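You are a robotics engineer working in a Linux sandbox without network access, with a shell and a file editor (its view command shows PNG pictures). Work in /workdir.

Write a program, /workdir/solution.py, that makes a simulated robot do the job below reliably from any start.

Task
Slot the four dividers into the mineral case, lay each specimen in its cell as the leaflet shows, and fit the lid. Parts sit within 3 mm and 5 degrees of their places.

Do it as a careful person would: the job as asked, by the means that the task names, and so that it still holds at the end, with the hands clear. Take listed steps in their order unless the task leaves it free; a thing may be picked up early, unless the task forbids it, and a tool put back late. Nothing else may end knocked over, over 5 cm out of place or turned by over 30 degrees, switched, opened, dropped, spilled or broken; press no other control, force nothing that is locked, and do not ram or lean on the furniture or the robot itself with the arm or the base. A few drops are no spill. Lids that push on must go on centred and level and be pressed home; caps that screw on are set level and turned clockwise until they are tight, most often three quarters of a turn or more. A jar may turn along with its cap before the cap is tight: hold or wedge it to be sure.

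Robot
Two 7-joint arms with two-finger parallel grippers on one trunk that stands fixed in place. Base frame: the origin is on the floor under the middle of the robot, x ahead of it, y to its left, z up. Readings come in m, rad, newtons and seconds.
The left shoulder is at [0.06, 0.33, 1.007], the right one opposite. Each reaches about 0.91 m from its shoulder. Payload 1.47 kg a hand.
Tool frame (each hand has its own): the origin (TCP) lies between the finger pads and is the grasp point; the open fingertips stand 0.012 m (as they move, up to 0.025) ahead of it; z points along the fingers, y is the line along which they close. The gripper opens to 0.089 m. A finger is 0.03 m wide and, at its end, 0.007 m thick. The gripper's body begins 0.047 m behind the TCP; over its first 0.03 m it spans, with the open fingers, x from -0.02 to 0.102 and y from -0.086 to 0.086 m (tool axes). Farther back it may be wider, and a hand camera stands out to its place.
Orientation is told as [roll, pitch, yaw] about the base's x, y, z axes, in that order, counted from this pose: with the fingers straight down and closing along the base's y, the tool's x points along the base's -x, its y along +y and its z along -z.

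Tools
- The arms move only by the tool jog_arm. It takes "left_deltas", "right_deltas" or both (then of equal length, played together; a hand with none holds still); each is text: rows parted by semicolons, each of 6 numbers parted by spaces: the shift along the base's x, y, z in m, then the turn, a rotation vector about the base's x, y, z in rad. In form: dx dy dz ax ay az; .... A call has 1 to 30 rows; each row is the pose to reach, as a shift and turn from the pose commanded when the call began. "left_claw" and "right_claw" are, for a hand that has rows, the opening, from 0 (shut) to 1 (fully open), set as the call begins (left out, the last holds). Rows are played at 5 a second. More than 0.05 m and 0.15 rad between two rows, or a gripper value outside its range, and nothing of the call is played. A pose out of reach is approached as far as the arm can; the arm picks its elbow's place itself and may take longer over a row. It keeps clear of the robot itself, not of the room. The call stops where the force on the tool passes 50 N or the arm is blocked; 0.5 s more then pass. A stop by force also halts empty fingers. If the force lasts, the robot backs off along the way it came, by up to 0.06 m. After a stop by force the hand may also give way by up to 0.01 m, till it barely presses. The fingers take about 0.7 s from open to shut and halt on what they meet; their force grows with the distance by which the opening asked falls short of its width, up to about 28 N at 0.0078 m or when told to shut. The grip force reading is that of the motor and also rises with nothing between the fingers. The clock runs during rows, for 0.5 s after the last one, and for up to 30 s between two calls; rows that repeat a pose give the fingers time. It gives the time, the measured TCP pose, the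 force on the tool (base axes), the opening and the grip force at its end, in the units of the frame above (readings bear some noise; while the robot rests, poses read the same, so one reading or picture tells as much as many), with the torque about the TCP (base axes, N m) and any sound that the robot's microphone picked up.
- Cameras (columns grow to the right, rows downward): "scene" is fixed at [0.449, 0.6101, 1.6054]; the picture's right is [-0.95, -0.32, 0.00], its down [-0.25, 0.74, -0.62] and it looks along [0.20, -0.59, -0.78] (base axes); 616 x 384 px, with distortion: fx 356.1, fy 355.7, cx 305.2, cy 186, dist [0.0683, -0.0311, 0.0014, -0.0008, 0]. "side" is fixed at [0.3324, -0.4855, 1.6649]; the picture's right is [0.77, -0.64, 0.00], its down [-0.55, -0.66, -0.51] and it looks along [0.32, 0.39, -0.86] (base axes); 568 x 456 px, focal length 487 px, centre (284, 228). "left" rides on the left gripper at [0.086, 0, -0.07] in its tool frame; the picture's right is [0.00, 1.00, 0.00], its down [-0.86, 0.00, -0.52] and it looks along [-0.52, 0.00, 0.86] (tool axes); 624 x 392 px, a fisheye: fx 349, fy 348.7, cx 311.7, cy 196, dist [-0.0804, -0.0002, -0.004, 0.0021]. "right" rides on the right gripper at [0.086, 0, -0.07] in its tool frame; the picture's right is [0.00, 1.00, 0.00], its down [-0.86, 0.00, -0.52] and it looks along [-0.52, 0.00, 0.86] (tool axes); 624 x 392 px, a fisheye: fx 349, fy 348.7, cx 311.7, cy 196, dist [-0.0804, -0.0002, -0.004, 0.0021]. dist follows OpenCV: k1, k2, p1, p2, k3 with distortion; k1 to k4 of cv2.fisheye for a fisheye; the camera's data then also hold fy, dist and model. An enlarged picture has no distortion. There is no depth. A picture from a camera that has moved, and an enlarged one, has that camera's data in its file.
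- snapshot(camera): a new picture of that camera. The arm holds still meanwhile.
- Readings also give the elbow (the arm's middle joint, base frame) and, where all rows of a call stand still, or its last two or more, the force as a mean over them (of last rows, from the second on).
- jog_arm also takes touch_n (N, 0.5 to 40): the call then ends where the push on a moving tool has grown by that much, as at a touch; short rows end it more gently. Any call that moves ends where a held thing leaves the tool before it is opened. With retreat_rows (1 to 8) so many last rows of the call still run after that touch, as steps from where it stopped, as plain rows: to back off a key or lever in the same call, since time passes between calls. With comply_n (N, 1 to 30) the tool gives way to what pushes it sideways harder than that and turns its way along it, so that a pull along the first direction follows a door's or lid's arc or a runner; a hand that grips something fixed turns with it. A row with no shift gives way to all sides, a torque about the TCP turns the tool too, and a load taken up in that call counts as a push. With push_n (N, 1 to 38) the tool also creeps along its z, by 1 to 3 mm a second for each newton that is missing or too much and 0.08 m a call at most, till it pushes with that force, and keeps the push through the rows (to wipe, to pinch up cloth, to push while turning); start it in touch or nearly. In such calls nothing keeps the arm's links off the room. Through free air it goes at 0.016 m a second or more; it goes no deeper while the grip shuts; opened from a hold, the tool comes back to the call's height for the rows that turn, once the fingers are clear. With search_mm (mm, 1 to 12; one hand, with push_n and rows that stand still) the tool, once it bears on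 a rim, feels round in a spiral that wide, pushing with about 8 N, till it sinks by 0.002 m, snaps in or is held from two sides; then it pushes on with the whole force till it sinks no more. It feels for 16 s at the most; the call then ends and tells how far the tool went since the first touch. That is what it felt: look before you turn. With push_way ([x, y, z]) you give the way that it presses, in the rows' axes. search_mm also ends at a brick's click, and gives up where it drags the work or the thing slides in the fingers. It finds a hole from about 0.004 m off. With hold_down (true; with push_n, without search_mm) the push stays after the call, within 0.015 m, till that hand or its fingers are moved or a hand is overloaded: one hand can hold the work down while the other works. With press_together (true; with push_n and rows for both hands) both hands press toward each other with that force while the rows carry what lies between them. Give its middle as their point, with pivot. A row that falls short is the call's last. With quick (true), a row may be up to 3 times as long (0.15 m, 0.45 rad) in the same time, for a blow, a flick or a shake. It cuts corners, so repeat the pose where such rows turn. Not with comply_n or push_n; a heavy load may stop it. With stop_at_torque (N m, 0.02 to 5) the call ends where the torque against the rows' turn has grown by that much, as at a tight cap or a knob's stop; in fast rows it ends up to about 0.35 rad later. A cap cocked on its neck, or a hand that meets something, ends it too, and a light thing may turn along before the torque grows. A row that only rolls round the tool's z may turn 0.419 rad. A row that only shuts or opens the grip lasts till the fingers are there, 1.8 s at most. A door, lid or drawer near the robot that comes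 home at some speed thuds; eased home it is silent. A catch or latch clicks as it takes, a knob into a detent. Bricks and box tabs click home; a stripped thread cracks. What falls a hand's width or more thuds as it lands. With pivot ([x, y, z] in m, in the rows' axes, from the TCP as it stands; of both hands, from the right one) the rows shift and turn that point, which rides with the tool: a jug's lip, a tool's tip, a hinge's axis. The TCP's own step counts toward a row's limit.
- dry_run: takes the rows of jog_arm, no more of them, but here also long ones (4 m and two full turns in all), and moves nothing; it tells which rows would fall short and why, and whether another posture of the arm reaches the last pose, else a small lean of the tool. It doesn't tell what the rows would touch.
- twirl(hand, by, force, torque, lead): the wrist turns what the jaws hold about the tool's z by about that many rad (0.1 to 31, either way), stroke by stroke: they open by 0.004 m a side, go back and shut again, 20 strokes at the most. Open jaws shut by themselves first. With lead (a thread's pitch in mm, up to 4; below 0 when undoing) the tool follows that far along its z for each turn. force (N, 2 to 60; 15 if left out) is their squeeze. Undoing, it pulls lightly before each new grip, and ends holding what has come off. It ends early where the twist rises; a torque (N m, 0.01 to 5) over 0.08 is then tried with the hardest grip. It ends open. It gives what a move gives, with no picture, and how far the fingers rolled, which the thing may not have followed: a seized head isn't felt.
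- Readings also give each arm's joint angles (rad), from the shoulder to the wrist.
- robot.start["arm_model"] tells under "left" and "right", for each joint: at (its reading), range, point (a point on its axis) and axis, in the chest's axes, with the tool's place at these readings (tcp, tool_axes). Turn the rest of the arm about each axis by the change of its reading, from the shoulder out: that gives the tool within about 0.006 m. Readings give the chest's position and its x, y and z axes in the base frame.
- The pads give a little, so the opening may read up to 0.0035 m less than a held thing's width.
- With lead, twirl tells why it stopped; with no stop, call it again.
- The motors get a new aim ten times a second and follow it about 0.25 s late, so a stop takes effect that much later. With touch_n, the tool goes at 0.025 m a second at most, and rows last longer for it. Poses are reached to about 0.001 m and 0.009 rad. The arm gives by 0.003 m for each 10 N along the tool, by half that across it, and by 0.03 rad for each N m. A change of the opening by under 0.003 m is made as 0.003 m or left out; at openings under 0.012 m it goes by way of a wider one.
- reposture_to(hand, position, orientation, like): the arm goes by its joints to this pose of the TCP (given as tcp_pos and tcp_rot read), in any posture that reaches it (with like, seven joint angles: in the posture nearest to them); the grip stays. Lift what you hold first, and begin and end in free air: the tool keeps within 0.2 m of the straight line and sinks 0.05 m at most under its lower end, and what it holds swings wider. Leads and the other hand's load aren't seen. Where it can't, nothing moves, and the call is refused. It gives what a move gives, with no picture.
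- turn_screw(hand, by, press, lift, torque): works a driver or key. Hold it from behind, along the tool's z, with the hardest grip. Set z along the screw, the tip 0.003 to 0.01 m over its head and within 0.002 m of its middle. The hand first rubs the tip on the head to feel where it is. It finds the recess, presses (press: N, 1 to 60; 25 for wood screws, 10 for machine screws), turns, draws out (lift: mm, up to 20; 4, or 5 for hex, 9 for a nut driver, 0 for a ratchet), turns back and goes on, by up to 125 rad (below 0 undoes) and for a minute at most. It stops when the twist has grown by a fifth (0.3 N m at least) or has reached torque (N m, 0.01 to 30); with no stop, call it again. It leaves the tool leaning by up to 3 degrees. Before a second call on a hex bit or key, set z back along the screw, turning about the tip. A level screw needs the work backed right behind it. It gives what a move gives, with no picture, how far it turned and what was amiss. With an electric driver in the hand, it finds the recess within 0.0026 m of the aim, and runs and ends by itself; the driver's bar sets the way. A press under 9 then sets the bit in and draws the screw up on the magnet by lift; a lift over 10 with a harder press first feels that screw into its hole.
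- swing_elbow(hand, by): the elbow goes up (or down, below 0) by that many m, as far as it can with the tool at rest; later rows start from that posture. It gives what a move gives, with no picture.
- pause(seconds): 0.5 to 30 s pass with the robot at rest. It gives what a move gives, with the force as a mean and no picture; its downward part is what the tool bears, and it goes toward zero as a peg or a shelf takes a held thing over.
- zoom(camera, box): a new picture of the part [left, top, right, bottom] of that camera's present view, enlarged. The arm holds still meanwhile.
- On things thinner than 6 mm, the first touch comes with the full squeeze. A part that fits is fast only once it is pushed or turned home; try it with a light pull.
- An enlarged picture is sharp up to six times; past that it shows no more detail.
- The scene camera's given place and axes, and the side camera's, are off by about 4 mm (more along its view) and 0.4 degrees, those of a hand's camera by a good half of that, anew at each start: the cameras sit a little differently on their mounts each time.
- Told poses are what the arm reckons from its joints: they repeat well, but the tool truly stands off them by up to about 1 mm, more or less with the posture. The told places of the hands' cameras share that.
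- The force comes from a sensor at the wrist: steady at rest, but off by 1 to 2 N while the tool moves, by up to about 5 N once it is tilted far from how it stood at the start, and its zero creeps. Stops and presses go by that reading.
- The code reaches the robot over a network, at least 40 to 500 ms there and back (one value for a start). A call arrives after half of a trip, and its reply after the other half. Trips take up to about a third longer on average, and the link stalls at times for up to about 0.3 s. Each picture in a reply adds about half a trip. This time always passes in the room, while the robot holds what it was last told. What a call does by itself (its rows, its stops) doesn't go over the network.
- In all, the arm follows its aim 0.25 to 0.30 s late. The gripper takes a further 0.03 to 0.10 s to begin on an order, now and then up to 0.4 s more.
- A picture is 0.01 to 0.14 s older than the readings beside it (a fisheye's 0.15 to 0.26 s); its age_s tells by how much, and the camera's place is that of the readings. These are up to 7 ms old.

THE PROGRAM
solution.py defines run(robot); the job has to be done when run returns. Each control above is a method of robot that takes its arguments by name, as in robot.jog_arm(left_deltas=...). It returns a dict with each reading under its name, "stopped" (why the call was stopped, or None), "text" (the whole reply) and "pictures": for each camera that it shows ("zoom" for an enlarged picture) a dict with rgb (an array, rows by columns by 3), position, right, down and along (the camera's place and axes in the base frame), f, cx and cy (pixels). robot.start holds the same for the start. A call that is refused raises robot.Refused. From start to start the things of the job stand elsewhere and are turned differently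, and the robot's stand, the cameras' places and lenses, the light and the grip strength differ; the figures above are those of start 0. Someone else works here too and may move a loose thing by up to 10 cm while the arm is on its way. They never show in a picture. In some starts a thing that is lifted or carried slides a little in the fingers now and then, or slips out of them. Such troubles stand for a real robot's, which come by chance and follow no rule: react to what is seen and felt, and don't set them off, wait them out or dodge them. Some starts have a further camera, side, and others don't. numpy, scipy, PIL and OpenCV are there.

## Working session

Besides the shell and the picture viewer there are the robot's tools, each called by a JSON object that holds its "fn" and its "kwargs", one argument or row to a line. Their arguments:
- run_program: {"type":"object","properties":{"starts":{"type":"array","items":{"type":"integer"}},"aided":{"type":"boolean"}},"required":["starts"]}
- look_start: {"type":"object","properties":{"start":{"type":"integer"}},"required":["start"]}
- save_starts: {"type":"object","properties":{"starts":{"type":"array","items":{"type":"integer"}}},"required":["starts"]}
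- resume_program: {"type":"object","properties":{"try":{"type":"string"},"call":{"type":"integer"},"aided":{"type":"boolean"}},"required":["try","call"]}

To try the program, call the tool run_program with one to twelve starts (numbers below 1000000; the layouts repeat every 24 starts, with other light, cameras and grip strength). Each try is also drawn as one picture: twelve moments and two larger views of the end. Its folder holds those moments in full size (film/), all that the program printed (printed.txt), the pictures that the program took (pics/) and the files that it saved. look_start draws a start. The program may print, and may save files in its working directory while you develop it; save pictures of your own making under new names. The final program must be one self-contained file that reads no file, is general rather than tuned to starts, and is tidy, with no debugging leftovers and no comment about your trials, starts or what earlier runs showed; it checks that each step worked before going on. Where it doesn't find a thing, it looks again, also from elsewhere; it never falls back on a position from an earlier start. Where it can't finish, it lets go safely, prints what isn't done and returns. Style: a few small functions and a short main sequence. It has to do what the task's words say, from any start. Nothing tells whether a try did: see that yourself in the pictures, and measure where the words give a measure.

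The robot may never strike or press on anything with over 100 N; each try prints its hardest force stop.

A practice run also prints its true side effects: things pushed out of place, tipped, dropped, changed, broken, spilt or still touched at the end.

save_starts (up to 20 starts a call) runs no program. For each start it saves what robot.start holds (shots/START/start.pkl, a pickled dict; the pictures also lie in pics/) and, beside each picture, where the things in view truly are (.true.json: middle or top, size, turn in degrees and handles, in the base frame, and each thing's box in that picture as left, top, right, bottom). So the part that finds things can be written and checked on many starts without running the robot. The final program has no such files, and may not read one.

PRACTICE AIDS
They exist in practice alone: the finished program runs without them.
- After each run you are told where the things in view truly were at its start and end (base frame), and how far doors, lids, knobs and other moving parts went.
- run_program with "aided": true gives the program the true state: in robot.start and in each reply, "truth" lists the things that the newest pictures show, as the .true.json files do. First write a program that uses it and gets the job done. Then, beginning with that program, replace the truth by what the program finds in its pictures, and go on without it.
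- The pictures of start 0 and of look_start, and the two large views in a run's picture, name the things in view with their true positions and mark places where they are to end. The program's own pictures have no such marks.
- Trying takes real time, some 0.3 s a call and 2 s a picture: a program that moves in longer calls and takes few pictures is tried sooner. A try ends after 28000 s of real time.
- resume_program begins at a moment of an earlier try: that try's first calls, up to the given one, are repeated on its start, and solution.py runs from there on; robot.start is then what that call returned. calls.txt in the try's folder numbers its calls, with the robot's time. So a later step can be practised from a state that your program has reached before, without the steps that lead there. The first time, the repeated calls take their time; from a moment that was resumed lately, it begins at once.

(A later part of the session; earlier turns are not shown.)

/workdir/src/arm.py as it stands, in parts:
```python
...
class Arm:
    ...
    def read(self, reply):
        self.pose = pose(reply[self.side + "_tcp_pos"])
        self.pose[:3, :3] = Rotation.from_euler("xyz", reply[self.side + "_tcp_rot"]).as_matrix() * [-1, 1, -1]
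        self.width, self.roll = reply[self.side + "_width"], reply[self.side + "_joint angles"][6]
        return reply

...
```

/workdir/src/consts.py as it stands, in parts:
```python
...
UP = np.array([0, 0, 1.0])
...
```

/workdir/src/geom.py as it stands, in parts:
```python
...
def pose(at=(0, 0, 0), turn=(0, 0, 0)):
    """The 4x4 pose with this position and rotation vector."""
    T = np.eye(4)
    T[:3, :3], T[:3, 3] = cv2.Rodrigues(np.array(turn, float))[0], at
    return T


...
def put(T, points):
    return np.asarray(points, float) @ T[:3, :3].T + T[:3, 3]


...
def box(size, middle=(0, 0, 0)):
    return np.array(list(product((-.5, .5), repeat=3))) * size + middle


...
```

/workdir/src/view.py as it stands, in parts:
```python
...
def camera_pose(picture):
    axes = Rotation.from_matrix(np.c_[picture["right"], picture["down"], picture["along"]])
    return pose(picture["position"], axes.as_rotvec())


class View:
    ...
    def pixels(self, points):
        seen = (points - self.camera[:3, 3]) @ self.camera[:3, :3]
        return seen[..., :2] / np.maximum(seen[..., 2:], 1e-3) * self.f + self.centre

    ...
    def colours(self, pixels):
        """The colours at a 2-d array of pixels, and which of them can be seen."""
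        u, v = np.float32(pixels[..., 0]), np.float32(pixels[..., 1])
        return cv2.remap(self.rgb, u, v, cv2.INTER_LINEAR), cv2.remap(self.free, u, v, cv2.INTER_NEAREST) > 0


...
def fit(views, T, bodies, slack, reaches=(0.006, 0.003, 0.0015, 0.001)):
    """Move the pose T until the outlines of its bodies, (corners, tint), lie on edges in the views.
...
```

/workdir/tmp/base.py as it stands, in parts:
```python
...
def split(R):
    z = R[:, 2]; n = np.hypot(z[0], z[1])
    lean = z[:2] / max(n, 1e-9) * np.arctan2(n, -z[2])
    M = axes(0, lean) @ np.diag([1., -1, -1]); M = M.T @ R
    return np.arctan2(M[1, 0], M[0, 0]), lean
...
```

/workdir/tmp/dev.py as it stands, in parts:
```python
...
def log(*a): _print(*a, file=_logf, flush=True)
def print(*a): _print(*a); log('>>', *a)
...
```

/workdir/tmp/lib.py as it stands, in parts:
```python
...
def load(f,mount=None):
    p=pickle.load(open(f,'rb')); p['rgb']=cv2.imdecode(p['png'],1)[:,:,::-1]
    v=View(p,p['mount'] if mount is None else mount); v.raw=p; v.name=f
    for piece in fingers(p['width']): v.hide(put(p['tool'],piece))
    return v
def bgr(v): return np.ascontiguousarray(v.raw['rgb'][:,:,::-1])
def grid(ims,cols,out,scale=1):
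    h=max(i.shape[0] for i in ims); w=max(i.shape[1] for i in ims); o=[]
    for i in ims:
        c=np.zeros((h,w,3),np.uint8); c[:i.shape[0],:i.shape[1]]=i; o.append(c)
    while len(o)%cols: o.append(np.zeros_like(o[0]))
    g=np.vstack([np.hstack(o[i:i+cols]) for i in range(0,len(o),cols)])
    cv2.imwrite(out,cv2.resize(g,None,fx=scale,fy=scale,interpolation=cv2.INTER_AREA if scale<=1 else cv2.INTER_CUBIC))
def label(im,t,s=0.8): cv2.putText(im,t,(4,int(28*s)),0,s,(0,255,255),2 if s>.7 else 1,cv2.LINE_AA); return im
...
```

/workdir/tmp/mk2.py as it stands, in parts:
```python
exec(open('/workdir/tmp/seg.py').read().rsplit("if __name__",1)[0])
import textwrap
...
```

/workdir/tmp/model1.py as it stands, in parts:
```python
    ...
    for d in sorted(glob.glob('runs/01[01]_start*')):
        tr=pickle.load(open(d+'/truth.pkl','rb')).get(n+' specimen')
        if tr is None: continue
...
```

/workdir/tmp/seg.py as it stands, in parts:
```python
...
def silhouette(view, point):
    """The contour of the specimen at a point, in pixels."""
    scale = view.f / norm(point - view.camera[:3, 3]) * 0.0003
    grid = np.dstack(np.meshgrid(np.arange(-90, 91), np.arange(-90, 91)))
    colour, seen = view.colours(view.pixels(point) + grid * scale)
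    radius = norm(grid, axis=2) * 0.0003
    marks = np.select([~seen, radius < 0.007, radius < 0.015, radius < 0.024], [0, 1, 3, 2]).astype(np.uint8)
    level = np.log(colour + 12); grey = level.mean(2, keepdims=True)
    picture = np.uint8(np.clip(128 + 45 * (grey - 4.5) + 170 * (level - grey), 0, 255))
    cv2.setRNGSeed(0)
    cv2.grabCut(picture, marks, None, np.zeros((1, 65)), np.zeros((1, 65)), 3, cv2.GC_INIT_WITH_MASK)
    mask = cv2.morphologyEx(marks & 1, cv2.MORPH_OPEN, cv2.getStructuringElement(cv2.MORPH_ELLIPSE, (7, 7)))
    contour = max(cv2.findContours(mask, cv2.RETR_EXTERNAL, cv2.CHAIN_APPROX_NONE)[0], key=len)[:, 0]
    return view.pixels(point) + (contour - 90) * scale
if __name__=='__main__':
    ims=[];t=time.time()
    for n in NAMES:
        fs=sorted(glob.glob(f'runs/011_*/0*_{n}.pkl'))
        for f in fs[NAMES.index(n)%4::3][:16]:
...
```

```bash
cd /workdir; sed -n '18,200p' runs/012_start0/log.txt | cut -c1-230; echo; sed -n '18,200p' runs/012_start1/log.txt | cut -c1-230 | tail -42
```

```text
   t49 l 12 [0.6334 0.2645 0.9044] [-0.11  0.    0.  ] err [0.  1.  0.1] [-7.  1. -8.] F [0.1, -0.1, -0.2] w 0.0889 0.1 q567 [0.246, 1.072, -0.168]   
   look 6 div
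   t54 l 22 [0.6047 0.3006 0.907 ] [-1.41 -0.06 -0.5 ] err [ 0.1 -0.1 -0. ] [ 2. -3.  4.] F [-0.2, -0.1, -1.1] w 0.0889 0.0 q567 [0.613, 1.227, -1.841]   
   look 7 div
div 0.87 [590.15 269.89 759.51] [   -2.1     1.5 -1574.3]
   t56 l 6 [0.5902 0.276  0.8193] [-1.57 -0.   -0.25] err [ 0.1 -0.5  0.3] [ 0. -4.  0.] F [0.0, -0.1, -0.6] w 0.0237 0.0 q567 [0.489, 0.829, -1.895]   
   look 8 hover
div 0.98 [590.31 270.16 759.54] [   -3.6     3.2 -1573.8]
   t58 l 4 [0.5904 0.2762 0.7793] [-1.57 -0.   -0.25] err [-0.2  0.3  0.1] [ 8. -4. -1.] F [0.1, 0.0, -0.5] w 0.0237 0.1 q567 [0.527, 0.747, -1.934]   
   t59 l 1 [0.5902 0.2765 0.7794] [-1.57 -0.   -0.24] err [0.1 0.  0. ] [-1.  0.  2.] F [0.2, 0.0, -0.6] w 0.0039 26.1 q567 [0.527, 0.747, -1.934]   
held [ 1.37 -0.02 20.8 ] [3114.1    1.   379.9]
held [ 1.37  0.   20.8 ] [3117.1    0.   391.7]
   t60 l 5 [0.5903 0.2765 0.8394] [-1.57 -0.   -0.24] err [ 0.8 -0.7  0.1] [ 2. -0. -2.] F [0.0, 0.0, -0.7] w 0.0039 25.9 q567 [0.445, 0.869, -1.854]   
   t64 l 13 [0.7056 0.012  0.8228] [-1.57 -0.   -0.25] err [-0.5  0.6 -1.1] [-6. -1.  2.] F [0.1, -0.1, -0.9] w 0.0039 25.5 q567 [0.393, 1.087, -1.353]   
   look 9 held
inhand 1.00 [0.   0.04 0.01] [-0.  -0.  -1.8]
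case 0.88 [0.34 0.41 0.1 ] [-0.7  1.6  0.1]
rel [-0.06 -1.22 32.98] [ 0.6 -7.6 -0.5]
   t65 l 2 [0.7059 0.0124 0.8209] [-1.57 -0.   -0.25] err [0.7 0.3 0.5] [ 3.  0. -1.] F [0.1, 0.0, -0.7] w 0.0039 26.3 q567 [0.386, 1.103, -1.344]   
   t66 l 2 [0.7059 0.0124 0.8209] [-1.57 -0.   -0.25] err [-0.3 -0.9  0.5] [ 3.  0. -1.] F [0.2, 0.1, -0.8] w 0.0039 25.8 q567 [0.386, 1.101, -1.342]   
   t67 l 2 [0.7059 0.0124 0.8209] [-1.57 -0.   -0.25] err [ 0.6  0.3 -0.4] [ 3.  0. -1.] F [0.0, 0.0, -0.7] w 0.0039 25.2 q567 [0.386, 1.101, -1.344]   
   t68 l 2 [0.7059 0.0124 0.8209] [-1.57 -0.   -0.25] err [-0.7  0.1  0.8] [-6. -4. -0.] F [0.1, -0.2, -0.7] w 0.0039 25.5 q567 [0.393, 1.087, -1.351]   
   t69 l 2 [0.7059 0.0124 0.8209] [-1.57 -0.   -0.25] err [ 0.3  0.5 -0.5] [3. 0. 1.] F [0.0, -0.1, -0.7] w 0.0039 26.0 q567 [0.386, 1.101, -1.344]   
   t70 l 2 [0.7059 0.0124 0.8209] [-1.57 -0.   -0.25] err [-0.1 -1.1 -0.4] [ 3.  0. -1.] F [0.1, 0.1, -0.6] w 0.0039 26.1 q567 [0.386, 1.1, -1.342]   
   look 10 held
inhand 1.00 [0.   0.16 0.  ] [-0.  -0.  -2.9]
case 0.87 [ 0.28  0.17 -0.36] [-0.6  1.8  0.2]
rel [ 0.84 -0.25 31.81] [-1.6  0.3 -1. ]
   t71 l 2 [0.7057 0.0122 0.8204] [-1.57 -0.   -0.25] err [0.6 0.5 0. ] [ 3.  0. -2.] F [0.1, 0.1, -0.8] w 0.0039 25.3 q567 [0.384, 1.101, -1.344]   
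   t72 l 2 [0.7057 0.0122 0.8204] [-1.57 -0.   -0.25] err [-0.3  0.   0.2] [-0. -2.  3.] F [0.6, -0.2, -1.1] w 0.0039 26.2 q567 [0.389, 1.091, -1.342]   
   t73 l 2 [0.7057 0.0122 0.8204] [-1.57 -0.   -0.25] err [-0.3  0.   0. ] [-0. -2.  3.] F [0.2, 0.0, -1.0] w 0.0039 25.7 q567 [0.387, 1.093, -1.342]   
   t74 l 2 [0.7057 0.0122 0.8204] [-1.57 -0.   -0.25] err [-0.2  0.   0.1] [-0. -2.  3.] F [0.3, 0.1, -0.9] w 0.0039 25.6 q567 [0.387, 1.093, -1.342]   
   t75 l 2 [0.7057 0.0122 0.8204] [-1.57 -0.   -0.25] err [0.8 0.  0.4] [-2.  7. -6.] F [0.1, -0.1, -1.0] w 0.0039 25.9 q567 [0.387, 1.117, -1.347]   
   t76 l 2 [0.7057 0.0122 0.8204] [-1.57 -0.   -0.25] err [-0.1 -0.1  0.1] [-0. -2.  3.] F [0.1, 0.0, -0.8] w 0.0039 25.8 q567 [0.386, 1.093, -1.342]   
   t77 l 1 [0.7057 0.0122 0.8164] [-1.57 -0.   -0.25] err [-0.3 -0.2 -0.2] [-0.  0.  3.] F [0.1, 0.0, -0.8] w 0.0039 25.7 q567 [0.387, 1.084, -1.344] {'touch_n': 2.0}  
   t78 l 1 [0.7057 0.0122 0.8124] [-1.57 -0.   -0.25] err [-0.  -0.1 -0.3] [-0.  0. -7.] F [0.1, 0.1, -0.8] w 0.0039 26.3 q567 [0.386, 1.082, -1.353] {'touch_n': 2.0}  
   t79 l 1 [0.7057 0.0122 0.8084] [-1.57 -0.   -0.25] err [0.1 0.3 0.2] [-2. -2.  1.] F [0.6, -1.0, -0.5] w 0.0039 25.6 q567 [0.389, 1.07, -1.349] {'touch_n': 2.0}  
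   t80 l 1 [0.7057 0.0122 0.8004] [-1.57 -0.   -0.25] err [-0.1  0.2  0. ] [9. 1. 2.] F [0.1, -0.3, -0.5] w 0.0039 25.8 q567 [0.382, 1.068, -1.344] {'touch_n': 2.0}  
   t81 l 1 [0.7057 0.0122 0.7874] [-1.57 -0.   -0.25] err [-0.2  0.2  0.6] [-2.  0.  2.] F [0.1, 0.1, -0.4] w 0.0039 25.8 q567 [0.391, 1.035, -1.36] {'touch_n': 2.0} stopped in row 1 (left hand): the force on the tool changed by a
depth 32.39653498654738
   look 11 in
   t82 l 1 [0.7052 0.0127 0.7876] [-1.57 -0.   -0.25] err [ 0.3 -0.3  0.3] [ 2. -2.  0.] F [0.1, 0.2, -0.7] w 0.0161 0.1 q567 [0.391, 1.035, -1.36]   
   t84 l 4 [0.7055 0.0124 0.8679] [-1.57 -0.   -0.25] err [0.4 0.  0.5] [0. 0. 0.] F [0.0, 0.2, -0.6] w 0.0161 0.1 q567 [0.356, 1.189, -1.309]   
   t88 l 18 [0.6875 0.0143 0.8889] [-0.47  0.36 -0.18] err [ 0.1 -0.  -0.2] [-1.  3. -5.] F [0.1, 0.1, -0.2] w 0.0161 0.1 q567 [0.442, 0.616, -0.271]   
   look 12 after
   t91 l 11 [0.5933 0.2641 0.9044] [-0.12  0.    0.  ] err [ 0.5 -0.1  0.6] [ 5. -3.  2.] F [0.4, 0.1, -0.5] w 0.0161 0.1 q567 [0.253, 1.016, -0.171]   
   look 13 div
   t96 l 22 [0.5649 0.3005 0.907 ] [-1.42 -0.06 -0.5 ] err [ 0.6  0.1 -0.3] [ 9. -0.  4.] F [-0.1, 0.0, -0.9] w 0.0161 0.2 q567 [0.642, 1.21, -1.897]   
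   look 14 div
div 0.90 [550.54 270.15 760.02] [    0.8    -1.1 -1574.3]
   t98 l 6 [0.5505 0.2762 0.8198] [-1.57  0.   -0.25] err [-0.3 -0.5  0.8] [-2. -9. -5.] F [0.1, 0.2, -0.6] w 0.0239 0.1 q567 [0.559, 0.787, -1.962]   
   look 15 hover
div 1.00 [550.6  270.53 760.05] [   -0.1     0.1 -1573.4]
   t100 l 4 [0.5506 0.2766 0.7798] [-1.57 -0.   -0.25] err [ 0.7 -0.2 -0.4] [ 4. -0. -6.] F [0.0, 0.0, -0.7] w 0.0239 0.0 q567 [0.634, 0.723, -2.026]   
   t101 l 1 [0.5513 0.2764 0.7794] [-1.58 -0.   -0.25] err [-0.2  0.  -0.1] [-0. -0.  9.] F [-0.5, 0.2, -0.6] w 0.0039 25.8 q567 [0.635, 0.719, -2.019]   
held [ 1.   0.5 20.1] [3117.4    4.4  385.4]
held [ 1.01  0.   20.1 ] [3117.1    0.   391.7]
   t103 l 5 [0.5511 0.2764 0.8393] [-1.57  0.   -0.25] err [-0.2  0.3  0. ] [ 0. -0.  1.] F [0.2, 0.1, -0.9] w 0.0039 25.8 q567 [0.504, 0.831, -1.906]   
   t106 l 13 [0.6456 0.0116 0.8222] [-1.57 -0.   -0.25] err [0.8 0.1 0.4] [-1.  0. -5.] F [0.1, 0.2, -0.9] w 0.0039 26.0 q567 [0.541, 0.948, -1.447]   
   look 16 held
inhand 1.00 [0.   0.27 0.01] [-0.  -0.  -4.4]
case 0.89 [ 0.08  0.34 -0.1 ] [-1.2  1.7  1.6]
rel [ 0.37  0.35 34.11] [-0.  -2.9 -9.2]
   t107 l 2 [0.6454 0.012  0.8202] [-1.57 -0.   -0.25] err [-0.4  0.2  0.3] [ 0. -4. -1.] F [0.0, 0.1, -0.6] w 0.0039 26.2 q567 [0.543, 0.937, -1.442]   
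   t108 l 2 [0.6454 0.012  0.8202] [-1.57 -0.   -0.25] err [ 0.9 -0.3  0.2] [ 1.  2. -1.] F [0.1, 0.1, -0.8] w 0.0039 25.9 q567 [0.539, 0.949, -1.436]   
   t109 l 2 [0.6454 0.012  0.8202] [-1.57 -0.   -0.25] err [-0.5  0.  -0.2] [ 1.  2. -1.] F [0.2, 0.2, -0.7] w 0.0039 25.9 q567 [0.539, 0.944, -1.438]   
   t110 l 2 [0.6454 0.012  0.8202] [-1.57 -0.   -0.25] err [-0.5  0.1 -0.3] [ 1.  4. -1.] F [0.3, 0.2, -0.8] w 0.0039 25.8 q567 [0.539, 0.944, -1.438]   
   t111 l 2 [0.6454 0.012  0.8202] [-1.57 -0.   -0.25] err [ 0.5 -0.1 -0.7] [ 1. -2. -2.] F [0.1, 0.3, -0.8] w 0.0039 26.1 q567 [0.541, 0.939, -1.44]   
   t112 l 2 [0.6454 0.012  0.8202] [-1.57 -0.   -0.25] err [ 0.5 -0.2  0.1] [-1. -2. -2.] F [0.2, 0.3, -0.8] w 0.0039 25.9 q567 [0.541, 0.939, -1.438]   
   look 17 held
inhand 1.00 [0.   0.23 0.01] [-0.  -0.  -3.8]
case 0.88 [ 0.2  -0.11  0.45] [-1.5  1.5  1.1]
rel [-0.33  0.02 31.41] [ 0.1 -2.   1. ]
   t114 l 2 [0.6456 0.0115 0.8207] [-1.57 -0.   -0.25] err [-0.7 -0.1  0.5] [-1. -1. -1.] F [0.2, 0.3, -0.8] w 0.0039 26.1 q567 [0.539, 0.939, -1.438]   
   t115 l 2 [0.6456 0.0115 0.8207] [-1.57 -0.   -0.25] err [0.2 0.3 0.4] [-1. -1. -1.] F [0.2, 0.1, -0.7] w 0.0039 26.0 q567 [0.539, 0.941, -1.438]   
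   t116 l 2 [0.6456 0.0115 0.8207] [-1.57 -0.   -0.25] err [0.2 0.3 0.5] [-1. -1. -1.] F [0.0, 0.1, -0.7] w 0.0039 26.1 q567 [0.539, 0.941, -1.438]   
   t117 l 2 [0.6456 0.0115 0.8207] [-1.57 -0.   -0.25] err [-0.2 -0.6 -0.7] [-1. -1. -1.] F [0.2, 0.4, -0.8] w 0.0039 26.2 q567 [0.539, 0.937, -1.436]   
   t118 l 2 [0.6456 0.0115 0.8207] [-1.57 -0.   -0.25] err [-0.2  0.3  0.2] [-1. -1. -1.] F [0.1, 0.2, -0.7] w 0.0039 25.7 q567 [0.539, 0.939, -1.438]   
   t119 l 2 [0.6456 0.0115 0.8207] [-1.57 -0.   -0.25] err [0.7 0.1 0.2] [1. 3. 6.] F [-0.1, 0.1, -0.7] w 0.0039 26.2 q567 [0.538, 0.948, -1.429]   
   t120 l 1 [0.6456 0.0115 0.8167] [-1.57 -0.   -0.25] err [-0.6 -0.2 -0.9] [ 1.  3. -3.] F [0.0, 0.1, -0.6] w 0.0039 25.7 q567 [0.538, 0.939, -1.44] {'touch_n': 2.0}  
   t120 l 1 [0.6456 0.0115 0.8127] [-1.57 -0.   -0.25] err [-0.4 -0.2  1. ] [1. 1. 5.] F [0.1, 0.2, -0.5] w 0.0039 25.4 q567 [0.541, 0.93, -1.435] {'touch_n': 2.0}  
   t121 l 1 [0.6456 0.0115 0.8087] [-1.57 -0.   -0.25] err [ 0.4 -0.2 -0.4] [-7. -1. -4.] F [0.0, 0.3, -0.4] w 0.0039 25.9 q567 [0.55, 0.915, -1.456] {'touch_n': 2.0}  
   t122 l 1 [0.6456 0.0115 0.8007] [-1.57 -0.   -0.25] err [-0.1  0.7  0.1] [ 1.  0. -4.] F [0.0, 0.1, -0.5] w 0.0039 25.8 q567 [0.545, 0.909, -1.452] {'touch_n': 2.0}  
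   t123 l 1 [0.6456 0.0115 0.7877] [-1.57 -0.   -0.25] err [-0.6  0.8  8.6] [3. 1. 5.] F [0.0, 0.3, -0.9] w 0.0039 26.0 q567 [0.546, 0.899, -1.447] {'touch_n': 2.0} stopped in row 1 (left hand): the force on the tool changed by as
depth 24.40331979114918
   look 18 in
   t124 l 1 [0.6451 0.0125 0.7963] [-1.56 -0.   -0.25] err [ 0.4 -1.1  0.1] [ 2. -2. -1.] F [-0.1, 0.2, -0.6] w 0.0161 0.0 q567 [0.546, 0.899, -1.445]   
   t126 l 4 [0.6455 0.0114 0.8764] [-1.56 -0.   -0.25] err [0.2 0.6 1. ] [ 1. -1.  1.] F [0.0, 0.0, -0.7] w 0.0161 0.0 q567 [0.48, 1.047, -1.377]   
   t130 l 18 [0.6278 0.0149 0.8899] [-0.51  0.35 -0.19] err [-0.3 -0.3 -0.2] [ 3. -5. -5.] F [0.0, 0.3, -0.4] w 0.0161 0.0 q567 [0.513, 0.524, -0.344]   
   look 19 after
   t137 l 30 [0.3  0.62 1.06] [0.9 0.  0. ] err [0.6 0.  0.1] [-5.  4.  6.] F [0.2, 0.2, -0.3] w 0.0889 0.0 q567 [-0.543, 1.552, 0.543]   

div 0.90 [550.23 219.79 760.23] [    0.7     1.1 -1568.2]
   t95 l 5 [0.5502 0.2258 0.82  ] [-1.57  0.   -0.25] err [-0.2 -0.4  0.1] [-2. -0. -1.] F [0.1, -0.1, 0.1] w 0.0242 0.1 q567 [0.576, 0.773, -1.861]   
   look 15 hover
div 0.93 [550.11 219.77 760.24] [    0.7     1.2 -1567.6]
   t97 l 4 [0.5501 0.2258 0.78  ] [-1.57  0.   -0.25] err [-0.5 -0.2  0.1] [-2. -0. -0.] F [0.2, -0.1, 0.0] w 0.0242 0.2 q567 [0.679, 0.707, -1.948]   
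   t98 l 1 [0.5496 0.2256 0.7801] [-1.57  0.   -0.25] err [0.1 0.  0.1] [ 3.  9. -2.] F [0.3, -0.2, 0.1] w 0.0039 26.0 q567 [0.67, 0.717, -1.937]   
held [ 0.75 -0.58 20.77] [-3108.7     1.9  -389.3]
held [ 0.75  0.   20.78] [3117.1    0.   391.7]
   t99 l 5 [0.5497 0.2256 0.8402] [-1.57 -0.01 -0.25] err [ 0.5  0.3 -0.2] [ 0. -5.  1.] F [0.4, -0.1, 0.1] w 0.0 22.7 q567 [0.534, 0.817, -1.82]  stopped in row 5 (left hand): the held thing left the tool; the commanded pose is n
   t103 l 13 [ 0.6452 -0.0389  0.8229] [-1.57  0.   -0.25] err [-0.2  0.5 -0.2] [1. 0. 0.] F [0.3, -0.1, 0.1] w 0.0 23.2 q567 [0.538, 0.986, -1.344]   
   look 16 held
inhand 0.05 [-0.   0.2 -0. ] [-0.   0.   1.8]
case 0.88 [ 0.22 -0.41  0.98] [-0.9  0.7  1.1]
rel [-0.69  0.04 33.16] [4.3 0.6 1.6]
   t104 l 2 [ 0.6452 -0.0393  0.8219] [-1.57 -0.   -0.25] err [-0.7 -0.2  0.4] [ 2. -1.  1.] F [0.3, 0.2, -0.2] w 0.0 22.4 q567 [0.539, 0.983, -1.342]   
   t105 l 2 [ 0.6452 -0.0393  0.8219] [-1.57 -0.   -0.25] err [ 0.2 -0.6 -0.7] [ 2. -1.  1.] F [0.2, -0.1, 0.2] w 0.0 22.4 q567 [0.539, 0.984, -1.342]   
   t106 l 2 [ 0.6452 -0.0393  0.8219] [-1.57 -0.   -0.25] err [0.9 0.6 0.4] [-7.  3.  0.] F [0.3, -0.1, -0.1] w 0.0 23.0 q567 [0.545, 0.988, -1.349]   
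   t107 l 2 [ 0.6452 -0.0393  0.8219] [-1.57 -0.   -0.25] err [-0.4  0.1 -0.3] [ 1. -1.  1.] F [0.3, -0.2, 0.1] w 0.0 22.4 q567 [0.538, 0.981, -1.344]   
   t108 l 2 [ 0.6452 -0.0393  0.8219] [-1.57 -0.   -0.25] err [-0.4  0.1 -0.4] [ 1. -1.  1.] F [0.3, -0.1, -0.2] w 0.0 22.8 q567 [0.538, 0.981, -1.344]   
   t109 l 2 [ 0.6452 -0.0393  0.8219] [-1.57 -0.   -0.25] err [-0.1 -0.3  0.3] [ 1. -1. -8.] F [0.2, -0.1, 0.0] w 0.0 22.7 q567 [0.536, 0.988, -1.351]   
   look 17 held
inhand 0.10 [ 0.    0.06 -0.  ] [-0.   0.  -0.5]
case 0.87 [ 0.09 -0.17  0.47] [-0.3  1.   1.5]
rel [ 0.57  0.05 32.68] [  4.4   0.4 -10.6]
   t111 l 2 [ 0.6452 -0.0391  0.8214] [-1.57  0.   -0.25] err [ 0.3  0.  -0. ] [2. 4. 4.] F [0.3, -0.2, 0.2] w 0.0 22.5 q567 [0.536, 0.991, -1.335]   
   t112 l 2 [ 0.6452 -0.0391  0.8214] [-1.57  0.   -0.25] err [ 0.3  0.  -0. ] [2. 4. 4.] F [0.4, 0.0, 0.1] w 0.0 22.8 q567 [0.536, 0.99, -1.335]   
   t113 l 2 [ 0.6452 -0.0391  0.8214] [-1.57  0.   -0.25] err [-0.8 -0.5  0.1] [-1. -4. -6.] F [0.2, 0.0, -0.1] w 0.0 22.4 q567 [0.538, 0.974, -1.349]   
   t114 l 2 [ 0.6452 -0.0391  0.8214] [-1.57  0.   -0.25] err [0.6 0.2 0.3] [1. 1. 2.] F [0.3, 0.0, -0.2] w 0.0 22.9 q567 [0.536, 0.986, -1.34]   
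   t115 l 2 [ 0.6452 -0.0391  0.8214] [-1.57  0.   -0.25] err [0.5 0.1 0.3] [ 0.  1. -0.] F [0.4, 0.0, -0.1] w 0.0 23.5 q567 [0.536, 0.986, -1.34]   
   t116 l 2 [ 0.6452 -0.0391  0.8214] [-1.57  0.   -0.25] err [-0.9 -0.4 -0.6] [ 0.  1. -0.] F [0.1, 0.0, 0.1] w 0.0 22.7 q567 [0.536, 0.981, -1.34]   
   t117 l 1 [ 0.6452 -0.0391  0.8174] [-1.57  0.   -0.25] err [-0.   0.8 -0.2] [0. 1. 2.] F [0.3, 0.1, 0.3] w 0.0 22.9 q567 [0.538, 0.976, -1.344] {'touch_n': 2.0}  
   t118 l 1 [ 0.6452 -0.0391  0.8134] [-1.57  0.   -0.25] err [ 0.1 -0.4 -0. ] [ 1.  1. -0.] F [0.5, 0.0, 0.0] w 0.0 22.7 q567 [0.539, 0.97, -1.344] {'touch_n': 2.0}  
   t119 l 1 [ 0.6452 -0.0391  0.8094] [-1.57  0.   -0.25] err [-0.1 -0.4  0.2] [-12.  -1.   0.] F [-0.1, -0.1, 0.0] w 0.0 22.2 q567 [0.583, 0.962, -1.372] {'touch_n': 2.0}  
   t120 l 1 [ 0.6452 -0.0391  0.8014] [-1.57  0.   -0.25] err [ 0.1  1.1 -0.1] [ 5. -1. -5.] F [0.2, -0.1, -0.1] w 0.0 22.5 q567 [0.571, 0.958, -1.368] {'touch_n': 2.0}  
   t121 l 1 [ 0.6452 -0.0391  0.7884] [-1.57  0.   -0.25] err [-0.  -0.6  0.1] [ 5. -1. -4.] F [0.1, 0.0, 0.1] w 0.0 23.0 q567 [0.576, 0.937, -1.374] {'touch_n': 2.0}  
depth 32.93878439088316
   look 18 in
   t122 l 1 [ 0.6453 -0.0398  0.7886] [-1.57  0.   -0.25] err [-0.2  0.1  0. ] [-7.  8.  0.] F [0.0, -0.1, 0.1] w 0.016 0.0 q567 [0.581, 0.939, -1.379]   
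   t124 l 4 [ 0.6451 -0.0397  0.8686] [-1.57 -0.   -0.25] err [-0.1  0.3  0.4] [-0. -0. -0.] F [0.4, -0.2, 0.3] w 0.016 0.1 q567 [0.52, 1.079, -1.314]   
   t128 l 17 [ 0.629  -0.0339  0.8898] [-0.57  0.34 -0.22] err [ 0.9 -0.1 -0.3] [6. 3. 5.] F [0.1, 0.0, 0.0] w 0.016 0.1 q567 [0.574, 0.606, -0.356]   
   look 19 after
   t136 l 32 [0.3  0.62 1.06] [0.9 0.  0. ] err [ 0.  -0.7  0. ] [ 6.  0. -1.] F [0.0, -0.4, 0.2] w 0.0889 0.0 q567 [-0.597, 1.578, 0.585]   
```

```bash
cd /workdir; cat > tmp/show.py <<'E'
import sys
exec(open('/workdir/tmp/lib.py').read())
run=sys.argv[1]; cols=int(sys.argv[2]); sc=float(sys.argv[3]); ims=[]
for a in sys.argv[4:]:
    r=run
    if ':' in a: r,a=a.split(':')
    lo,hi=(a.split('-')*2)[:2]
    for k in range(int(lo),int(hi)+1):
        for f in glob.glob(f'/workdir/runs/{r}/{k:03d}_*.pkl'): ims.append(label(bgr(load(f)),os.path.basename(f)[:-4]))
grid(ims,cols,'/workdir/tmp/v1.png',sc)
E
python3 tmp/show.py 012_start0 3 .62 7 8 10 11 12 17; grep -c . runs/012_start1/calls.txt; grep -n "left the tool" -r runs/012_start1/calls.txt | cut -c1-400
```

```text
83
```

View /workdir/tmp/v1.png

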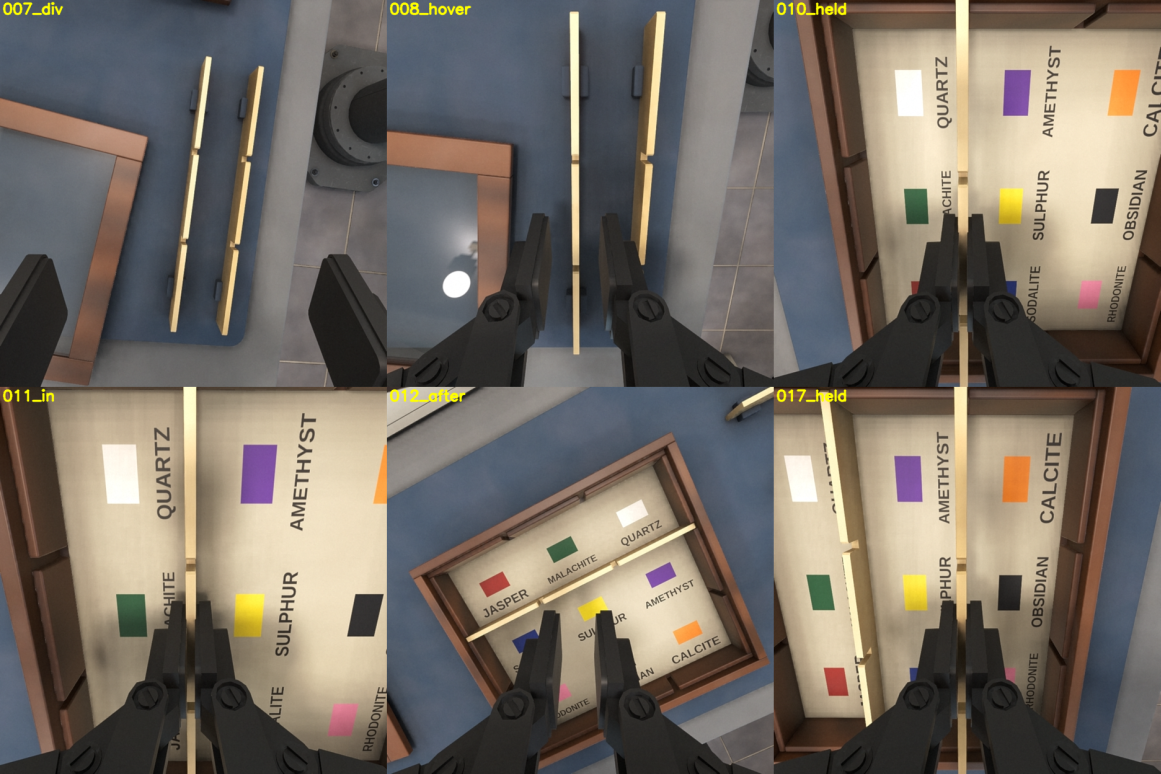

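```bash
cd /workdir; cat > tmp/a.py <<'E'
exec(open('/workdir/tmp/lib.py').read())
for f in ['runs/012_start0/010_held.pkl','runs/012_start0/008_hover.pkl']+glob.glob('runs/011_start1/001*')+glob.glob('runs/011_start1/*jasper*')[:1]:
    v=load(f); print(v.rgb.shape,v.f,v.centre,np.degrees(np.arctan(v.centre/v.f)),np.degrees(np.arctan((v.rgb.shape[0]-v.centre)/v.f)))
E
python3 tmp/a.py; grep zoom runs/012_start0/calls.txt | sed -n '8p;10p' | cut -c1-200; python3 tmp/show.py 011_start1 3 .62 8-9 011_start2:8-9 011_start3:8-9; grep -h "glazed" tmp/summ.txt
```

```text
(624, 624, 3) 410.9 [310.7 297.5] [37.09456838 35.90530688] [37.32452851 38.4705564 ]
(624, 624, 3) 410.9 [308.3 297.4] [36.88105119 35.89615747] [37.53555765 38.47910271]
(624, 624, 3) 414.8 [308.3 316.1] [36.62156797 37.30935809] [37.27438862 36.585961  ]
(624, 624, 3) 1599.8 [312.4 325.9] [11.04935477 11.51434063] [11.02175311 10.55520293]
21 56.1 s zoom
33 70.0 s zoom
   glazed case lid [0.748, 0.315, 0.764] [0.222, 0.198, 0.033] 174.0 0 [0.748, 0.781]
   glazed case lid [0.73, 0.225, 0.764] [0.222, 0.198, 0.033] -90.0 0 [0.748, 0.781]
   glazed case lid [0.769, 0.395, 0.763] [0.222, 0.198, 0.033] 96.0 3 [0.739, 0.788]
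   glazed case lid [0.73, 0.175, 0.764] [0.222, 0.198, 0.033] -90.0 0 [0.748, 0.781]
   glazed case lid [0.74, 0.417, 0.764] [0.222, 0.198, 0.033] 90.0 0 [0.748, 0.781]
   glazed case lid [0.73, 0.325, 0.764] [0.222, 0.198, 0.033] -90.0 0 [0.748, 0.781]
   glazed case lid [0.73, 0.325, 0.764] [0.222, 0.198, 0.033] -90.0 0 [0.748, 0.781]
   glazed case lid [0.754, 0.28, 0.764] [0.222, 0.198, 0.033] 8.0 0 [0.748, 0.781]
   glazed case lid [0.735, 0.343, 0.764] [0.222, 0.198, 0.033] -172.0 0 [0.748, 0.781]
   glazed case lid [0.73, 0.325, 0.764] [0.222, 0.198, 0.033] -90.0 0 [0.748, 0.781]
   glazed case lid [0.728, 0.331, 0.764] [0.222, 0.198, 0.033] -173.0 0 [0.748, 0.781]
   glazed case lid [0.73, 0.325, 0.764] [0.222, 0.198, 0.033] -90.0 0 [0.748, 0.781]
   glazed case lid [0.73, 0.175, 0.764] [0.222, 0.198, 0.033] -90.0 0 [0.748, 0.781]
   glazed case lid [0.73, 0.325, 0.764] [0.222, 0.198, 0.033] -90.0 0 [0.748, 0.781]
   glazed case lid [0.73, 0.225, 0.764] [0.222, 0.198, 0.033] -90.0 0 [0.748, 0.781]
   glazed case lid [0.73, 0.125, 0.764] [0.222, 0.198, 0.033] -90.0 0 [0.748, 0.781]
   glazed case lid [0.813, 0.195, 0.764] [0.222, 0.198, 0.033] 105.0 0 [0.748, 0.781]
   glazed case lid [0.741, 0.373, 0.764] [0.222, 0.198, 0.033] -88.0 0 [0.748, 0.781]
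   glazed case lid [0.73, 0.275, 0.764] [0.222, 0.198, 0.033] -90.0 0 [0.748, 0.781]
   glazed case lid [0.73, 0.275, 0.764] [0.222, 0.198, 0.033] -90.0 0 [0.748, 0.781]
   glazed case lid [0.752, 0.389, 0.764] [0.222, 0.198, 0.033] 179.0 3 [0.74, 0.788]
   glazed case lid [0.767, 0.412, 0.763] [0.222, 0.198, 0.033] -167.0 3 [0.739, 0.787]
   glazed case lid [0.743, 0.418, 0.764] [0.222, 0.198, 0.033] 110.0 0 [0.748, 0.781]
   glazed case lid [0.748, 0.291, 0.764] [0.222, 0.198, 0.033] 104.0 0 [0.748, 0.781]
```

View /workdir/tmp/v1.png

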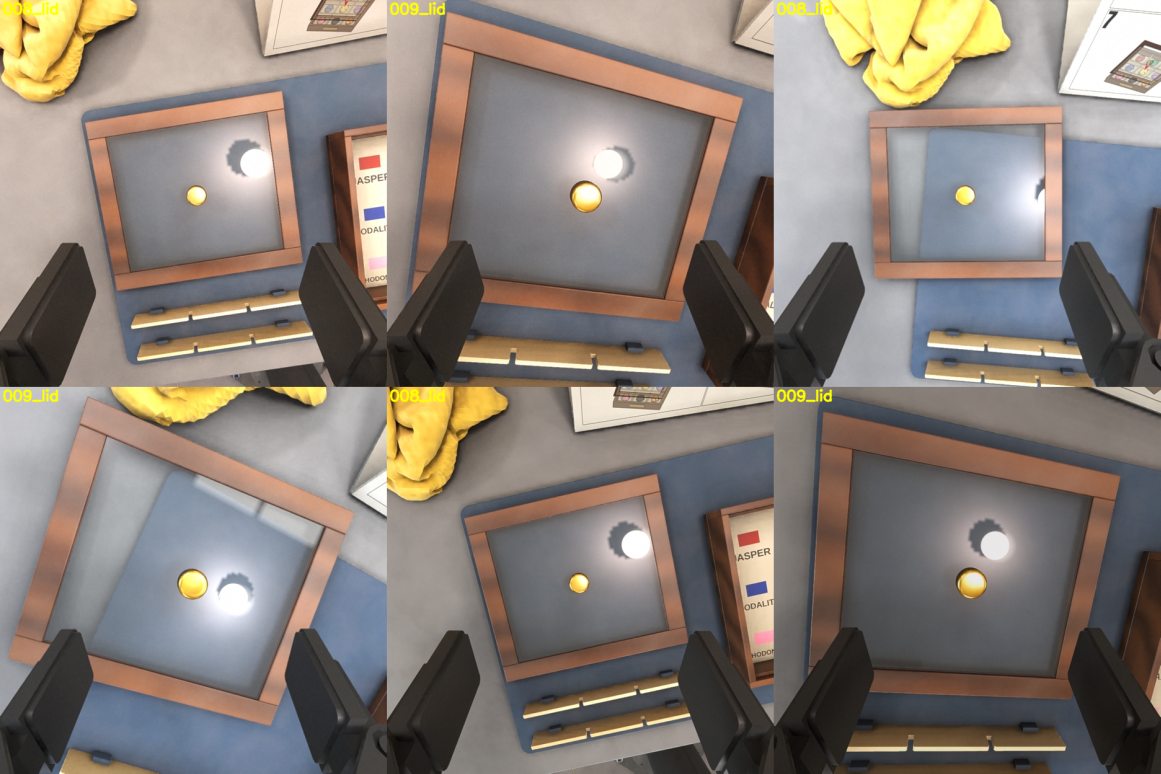

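```bash
cd /workdir; cat > tmp/a.py <<'E'
exec(open('/workdir/tmp/seg.py').read().rsplit("if __name__",1)[0])
from collections import defaultdict
S=defaultdict(list); ims=[]
for r in sorted(glob.glob('runs/011_*'))+['runs/010_start0']:
    tr=pickle.load(open(r+'/truth.pkl','rb'))
    for f in sorted(glob.glob(r+'/*_scan.pkl')):
        v=load(f); v=load(f,pickle.load(open(r+f"/{v.raw['side']}_cal.pkl",'rb'))[1]); ref=np.median(np.log(v.rgb+12).mean(2))
        def add(n,P):
            c,s=v.colours(v.pixels(P)[None]); 
            if s.all():
                L=np.log(c[0]+12); g=L.mean(1); S[n].append(np.r_[np.median(L[:,0]-L[:,1]),np.median(L[:,2]-L[:,1]),np.median(g)-ref,np.median(g),np.median(c[0],0)])
        for n,t in tr.items():
            T=pose(t['centre'],np.radians(t['yaw'])*UP); u=np.linspace(-1,1,15)
            if 'specimen' in n: add(n.split()[0],put(T,[[a*.01,b*.01,.003] for a in u for b in u if a*a+b*b<1]))
            elif 'divider' in n: add('divtop',put(T,[[a*.08,0,.012] for a in u]))
            elif 'lid' in n: add('lid',put(T,[[a*.1,b*.089,-.003] for a in u for b in(-1,1)]))
            elif 'case' in n:
                add('rim',put(T,[[a*.1,b*.0955,.0195] for a in u for b in(-1,1)])); add('floor',put(T,[[a*.05,b*.03,-.01] for a in u for b in(-1,1)]))
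            elif 'board' in n:
                for sg in(-1,1): add('board',put(T,[[sg*.15+a*.02,-.12,0] for a in u])); add('table',put(T,[[sg*.2+a*.05,-.19,-.008] for a in u]))
        if r[-1] in '124': ims.append(bgr(v))
for n,x in S.items():
    x=np.array(x); print('%-10s'%n,len(x),'mean',x.mean(0)[:4].round(2),'sd',x.std(0)[:4].round(2),'rng',np.ptp(x,axis=0)[:4].round(2),x.mean(0)[4:].round())
grid(ims,4,'tmp/v1.png',.45)
# lid frame
WARM=np.array([2,0,-2.])
res=[]
for r in sorted(glob.glob('runs/011_*')):
    tr=pickle.load(open(r+'/truth.pkl','rb')); t=tr['glazed case lid']; m=pickle.load(open(r+'/left_cal.pkl','rb'))
    if t['tilt']: continue
    vs=[load(f,m[1]) for f in glob.glob(r+'/*_lid.pkl')]
    T=pose([*t['centre'][:2],.761],np.radians(t['yaw'])*UP)
    A,s=fit(vs,T,[(box((.222,.198,0)),WARM)],[.003,.003,.006,.01,.01,.02]); B,s2=fit(vs,A,[(box((.182,.158,0)),-WARM)],[.003,.003,.006,.01,.01,.02])
    print(r[-7:],round((A[2,3]-m[0][2,3])*1e3,1),round(s,2),round((B[2,3]-m[0][2,3])*1e3,1),round(s2,2))
E
python3 tmp/a.py
```

```text
floor      24 mean [ 0.04 -0.09  0.7   5.49] sd [0.04 0.05 0.08 0.08] rng [0.13 0.2  0.34 0.34] [245. 236. 215.]
lid        6 mean [ 0.29 -0.16 -0.07  4.96] sd [0.04 0.05 0.04 0.16] rng [0.09 0.15 0.11 0.44] [172. 126. 107.]
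board      28 mean [-0.1   0.15 -0.11  4.7 ] sd [0.04 0.03 0.08 0.11] rng [0.17 0.14 0.29 0.44] [ 87.  97. 115.]
table      15 mean [ 0.04 -0.01  0.29  5.09] sd [0.03 0.04 0.07 0.13] rng [0.09 0.13 0.22 0.45] [157. 150. 149.]
jasper     18 mean [ 0.79 -0.21  0.04  4.82] sd [0.08 0.04 0.1  0.14] rng [0.39 0.2  0.45 0.62] [214.  91.  73.]
quartz     20 mean [ 0.02 -0.02  0.76  5.53] sd [0.03 0.03 0.09 0.07] rng [0.09 0.11 0.32 0.31] [245. 240. 235.]
sodalite   20 mean [-0.12  0.4   0.26  5.05] sd [0.06 0.09 0.12 0.16] rng [0.23 0.32 0.47 0.62] [117. 131. 201.]
sulphur    17 mean [ 0.07 -0.84  0.46  5.21] sd [0.06 0.24 0.11 0.13] rng [0.17 0.89 0.46 0.48] [242. 226.  95.]
amethyst   15 mean [0.36 0.48 0.36 5.17] sd [0.03 0.04 0.09 0.14] rng [0.13 0.11 0.32 0.62] [180. 122. 205.]
obsidian   13 mean [ 0.08 -0.03 -0.49  4.26] sd [0.03 0.03 0.1  0.12] rng [0.1  0.11 0.36 0.38] [64. 58. 55.]
calcite    20 mean [ 0.16 -0.45  0.52  5.3 ] sd [0.11 0.14 0.08 0.12] rng [0.35 0.58 0.29 0.44] [247. 211. 134.]
malachite  17 mean [-0.6  -0.38  0.17  4.92] sd [0.14 0.08 0.16 0.2 ] rng [0.55 0.33 0.67 0.8 ] [ 97. 179. 121.]
divtop     26 mean [ 0.06 -0.25  0.7   5.41] sd [0.05 0.05 0.04 0.07] rng [0.15 0.21 0.2  0.26] [243. 228. 174.]
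rhodonite  13 mean [0.4  0.12 0.58 5.32] sd [0.11 0.03 0.06 0.09] rng [0.34 0.11 0.22 0.32] [246. 162. 184.]
rim        1 mean [ 0.36 -0.25  0.14  4.65] sd [0. 0. 0. 0.] rng [0. 0. 0. 0.] [128.  89.  68.]
_start1 12.9 1.0 14.8 0.69
start10 13.2 0.82 13.5 0.73
start11 13.9 0.91 15.6 0.82
start16 13.0 0.92 15.5 0.76
_start3 13.0 1.0 14.7 0.74
_start4 12.9 0.94 15.4 0.7
_start5 13.0 0.94 15.2 0.74
_start6 12.8 0.84 14.8 0.65
_start7 13.0 0.91 15.1 0.74
_start8 13.3 0.82 13.6 0.69
_start9 12.9 1.0 14.4 0.71
```

View /workdir/tmp/v1.png

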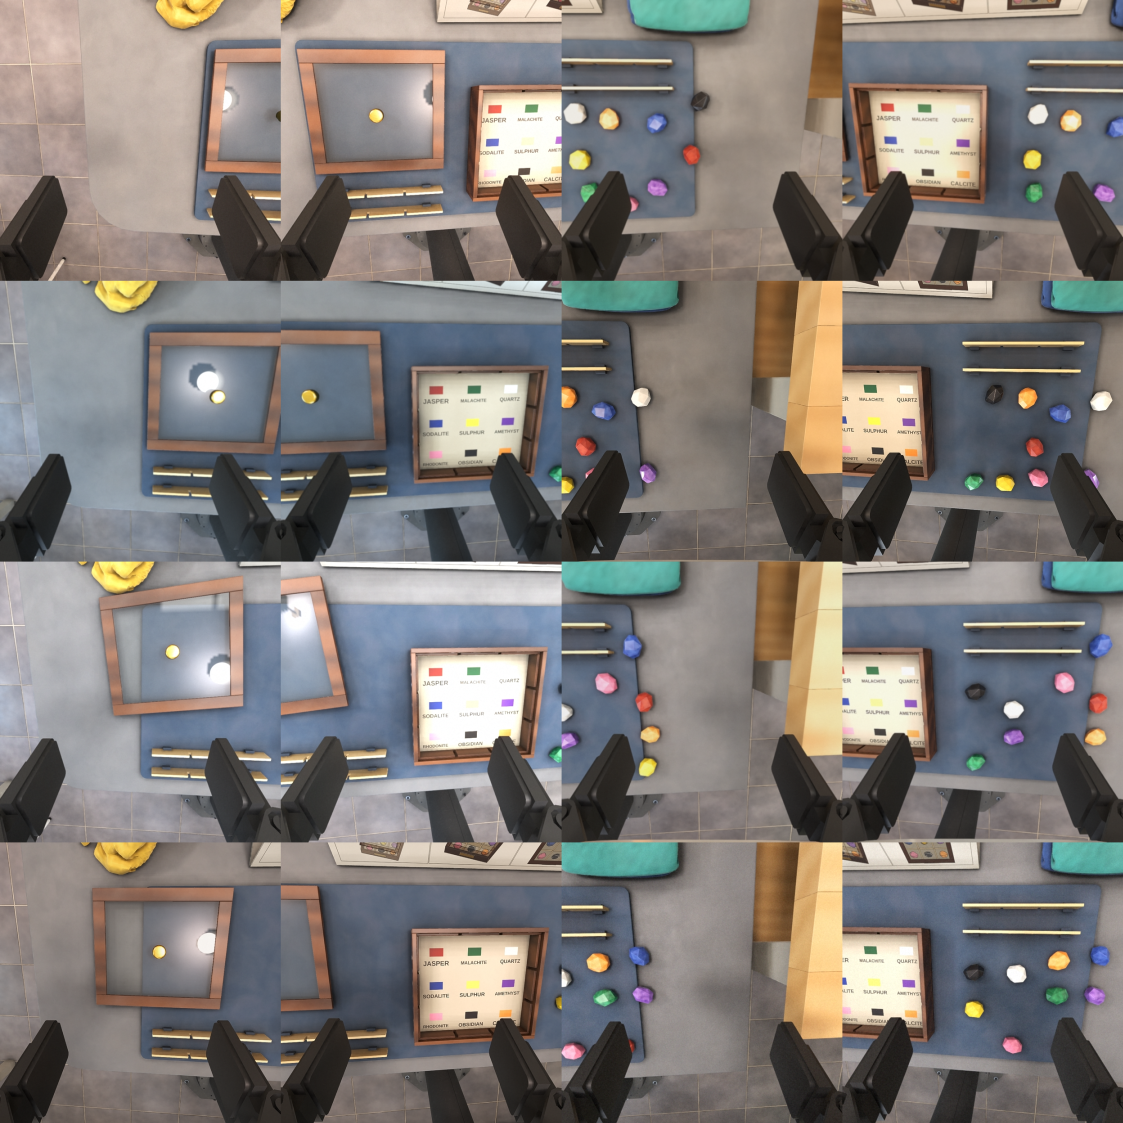

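```bash
cd /workdir; cat > tmp/a.py <<'E'
exec(open('/workdir/tmp/seg.py').read().rsplit("if __name__",1)[0])
import json
ims=[]
for s in (0,2):
    st=pickle.load(open(f'shots/{s}/start.pkl','rb')); cy=[k for k in json.load(open(glob.glob(f'shots/{s}/pics/*scene*true.json')[0]))['things'] if k['name']=='mineral case'][0]['centre'][1]
    r='runs/010_start0' if s==0 else 'runs/011_start2'
    v=load(sorted(glob.glob(r+'/*_scan.pkl'))[2]); print(cy,v.camera[:3,3])
    pics=[(bgr(v),v.pixels)]
    for c in('scene','side'):
        if c in st['pictures']:
            p=st['pictures'][c]; C=camera_pose(p)
            def px(X,p=p,C=C): return cv2.projectPoints((X-C[:3,3])@C[:3,:3],np.zeros(3),np.zeros(3),np.array([[p['f'],0,p['cx']],[0,p.get('fy',p['f']),p['cy']],[0,0,1.]]),np.array(p.get('dist',[0]*5),float))[0][:,0]
            pics.append((np.ascontiguousarray(p['rgb'][:,:,::-1]),px))
    for im,px in pics:
        for y,z,col in((-.60,.9,(0,0,255)),(-.65,.85,(0,255,0)),(-.70,.80,(255,0,0))):
            X=np.c_[np.linspace(.3,1,20),np.full(20,cy+y),np.full(20,z)]; cv2.polylines(im,[np.int32(px(X))],False,col,1)
        ims.append(im)
    while len(ims)%3: ims.append(np.zeros((9,9,3),np.uint8))
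grid(ims,3,'tmp/v1.png',.7)
E
python3 tmp/a.py
```

```text
0.005 [ 0.7547 -0.4307  1.081 ]
0.055 [ 0.754  -0.4298  1.0807]
```

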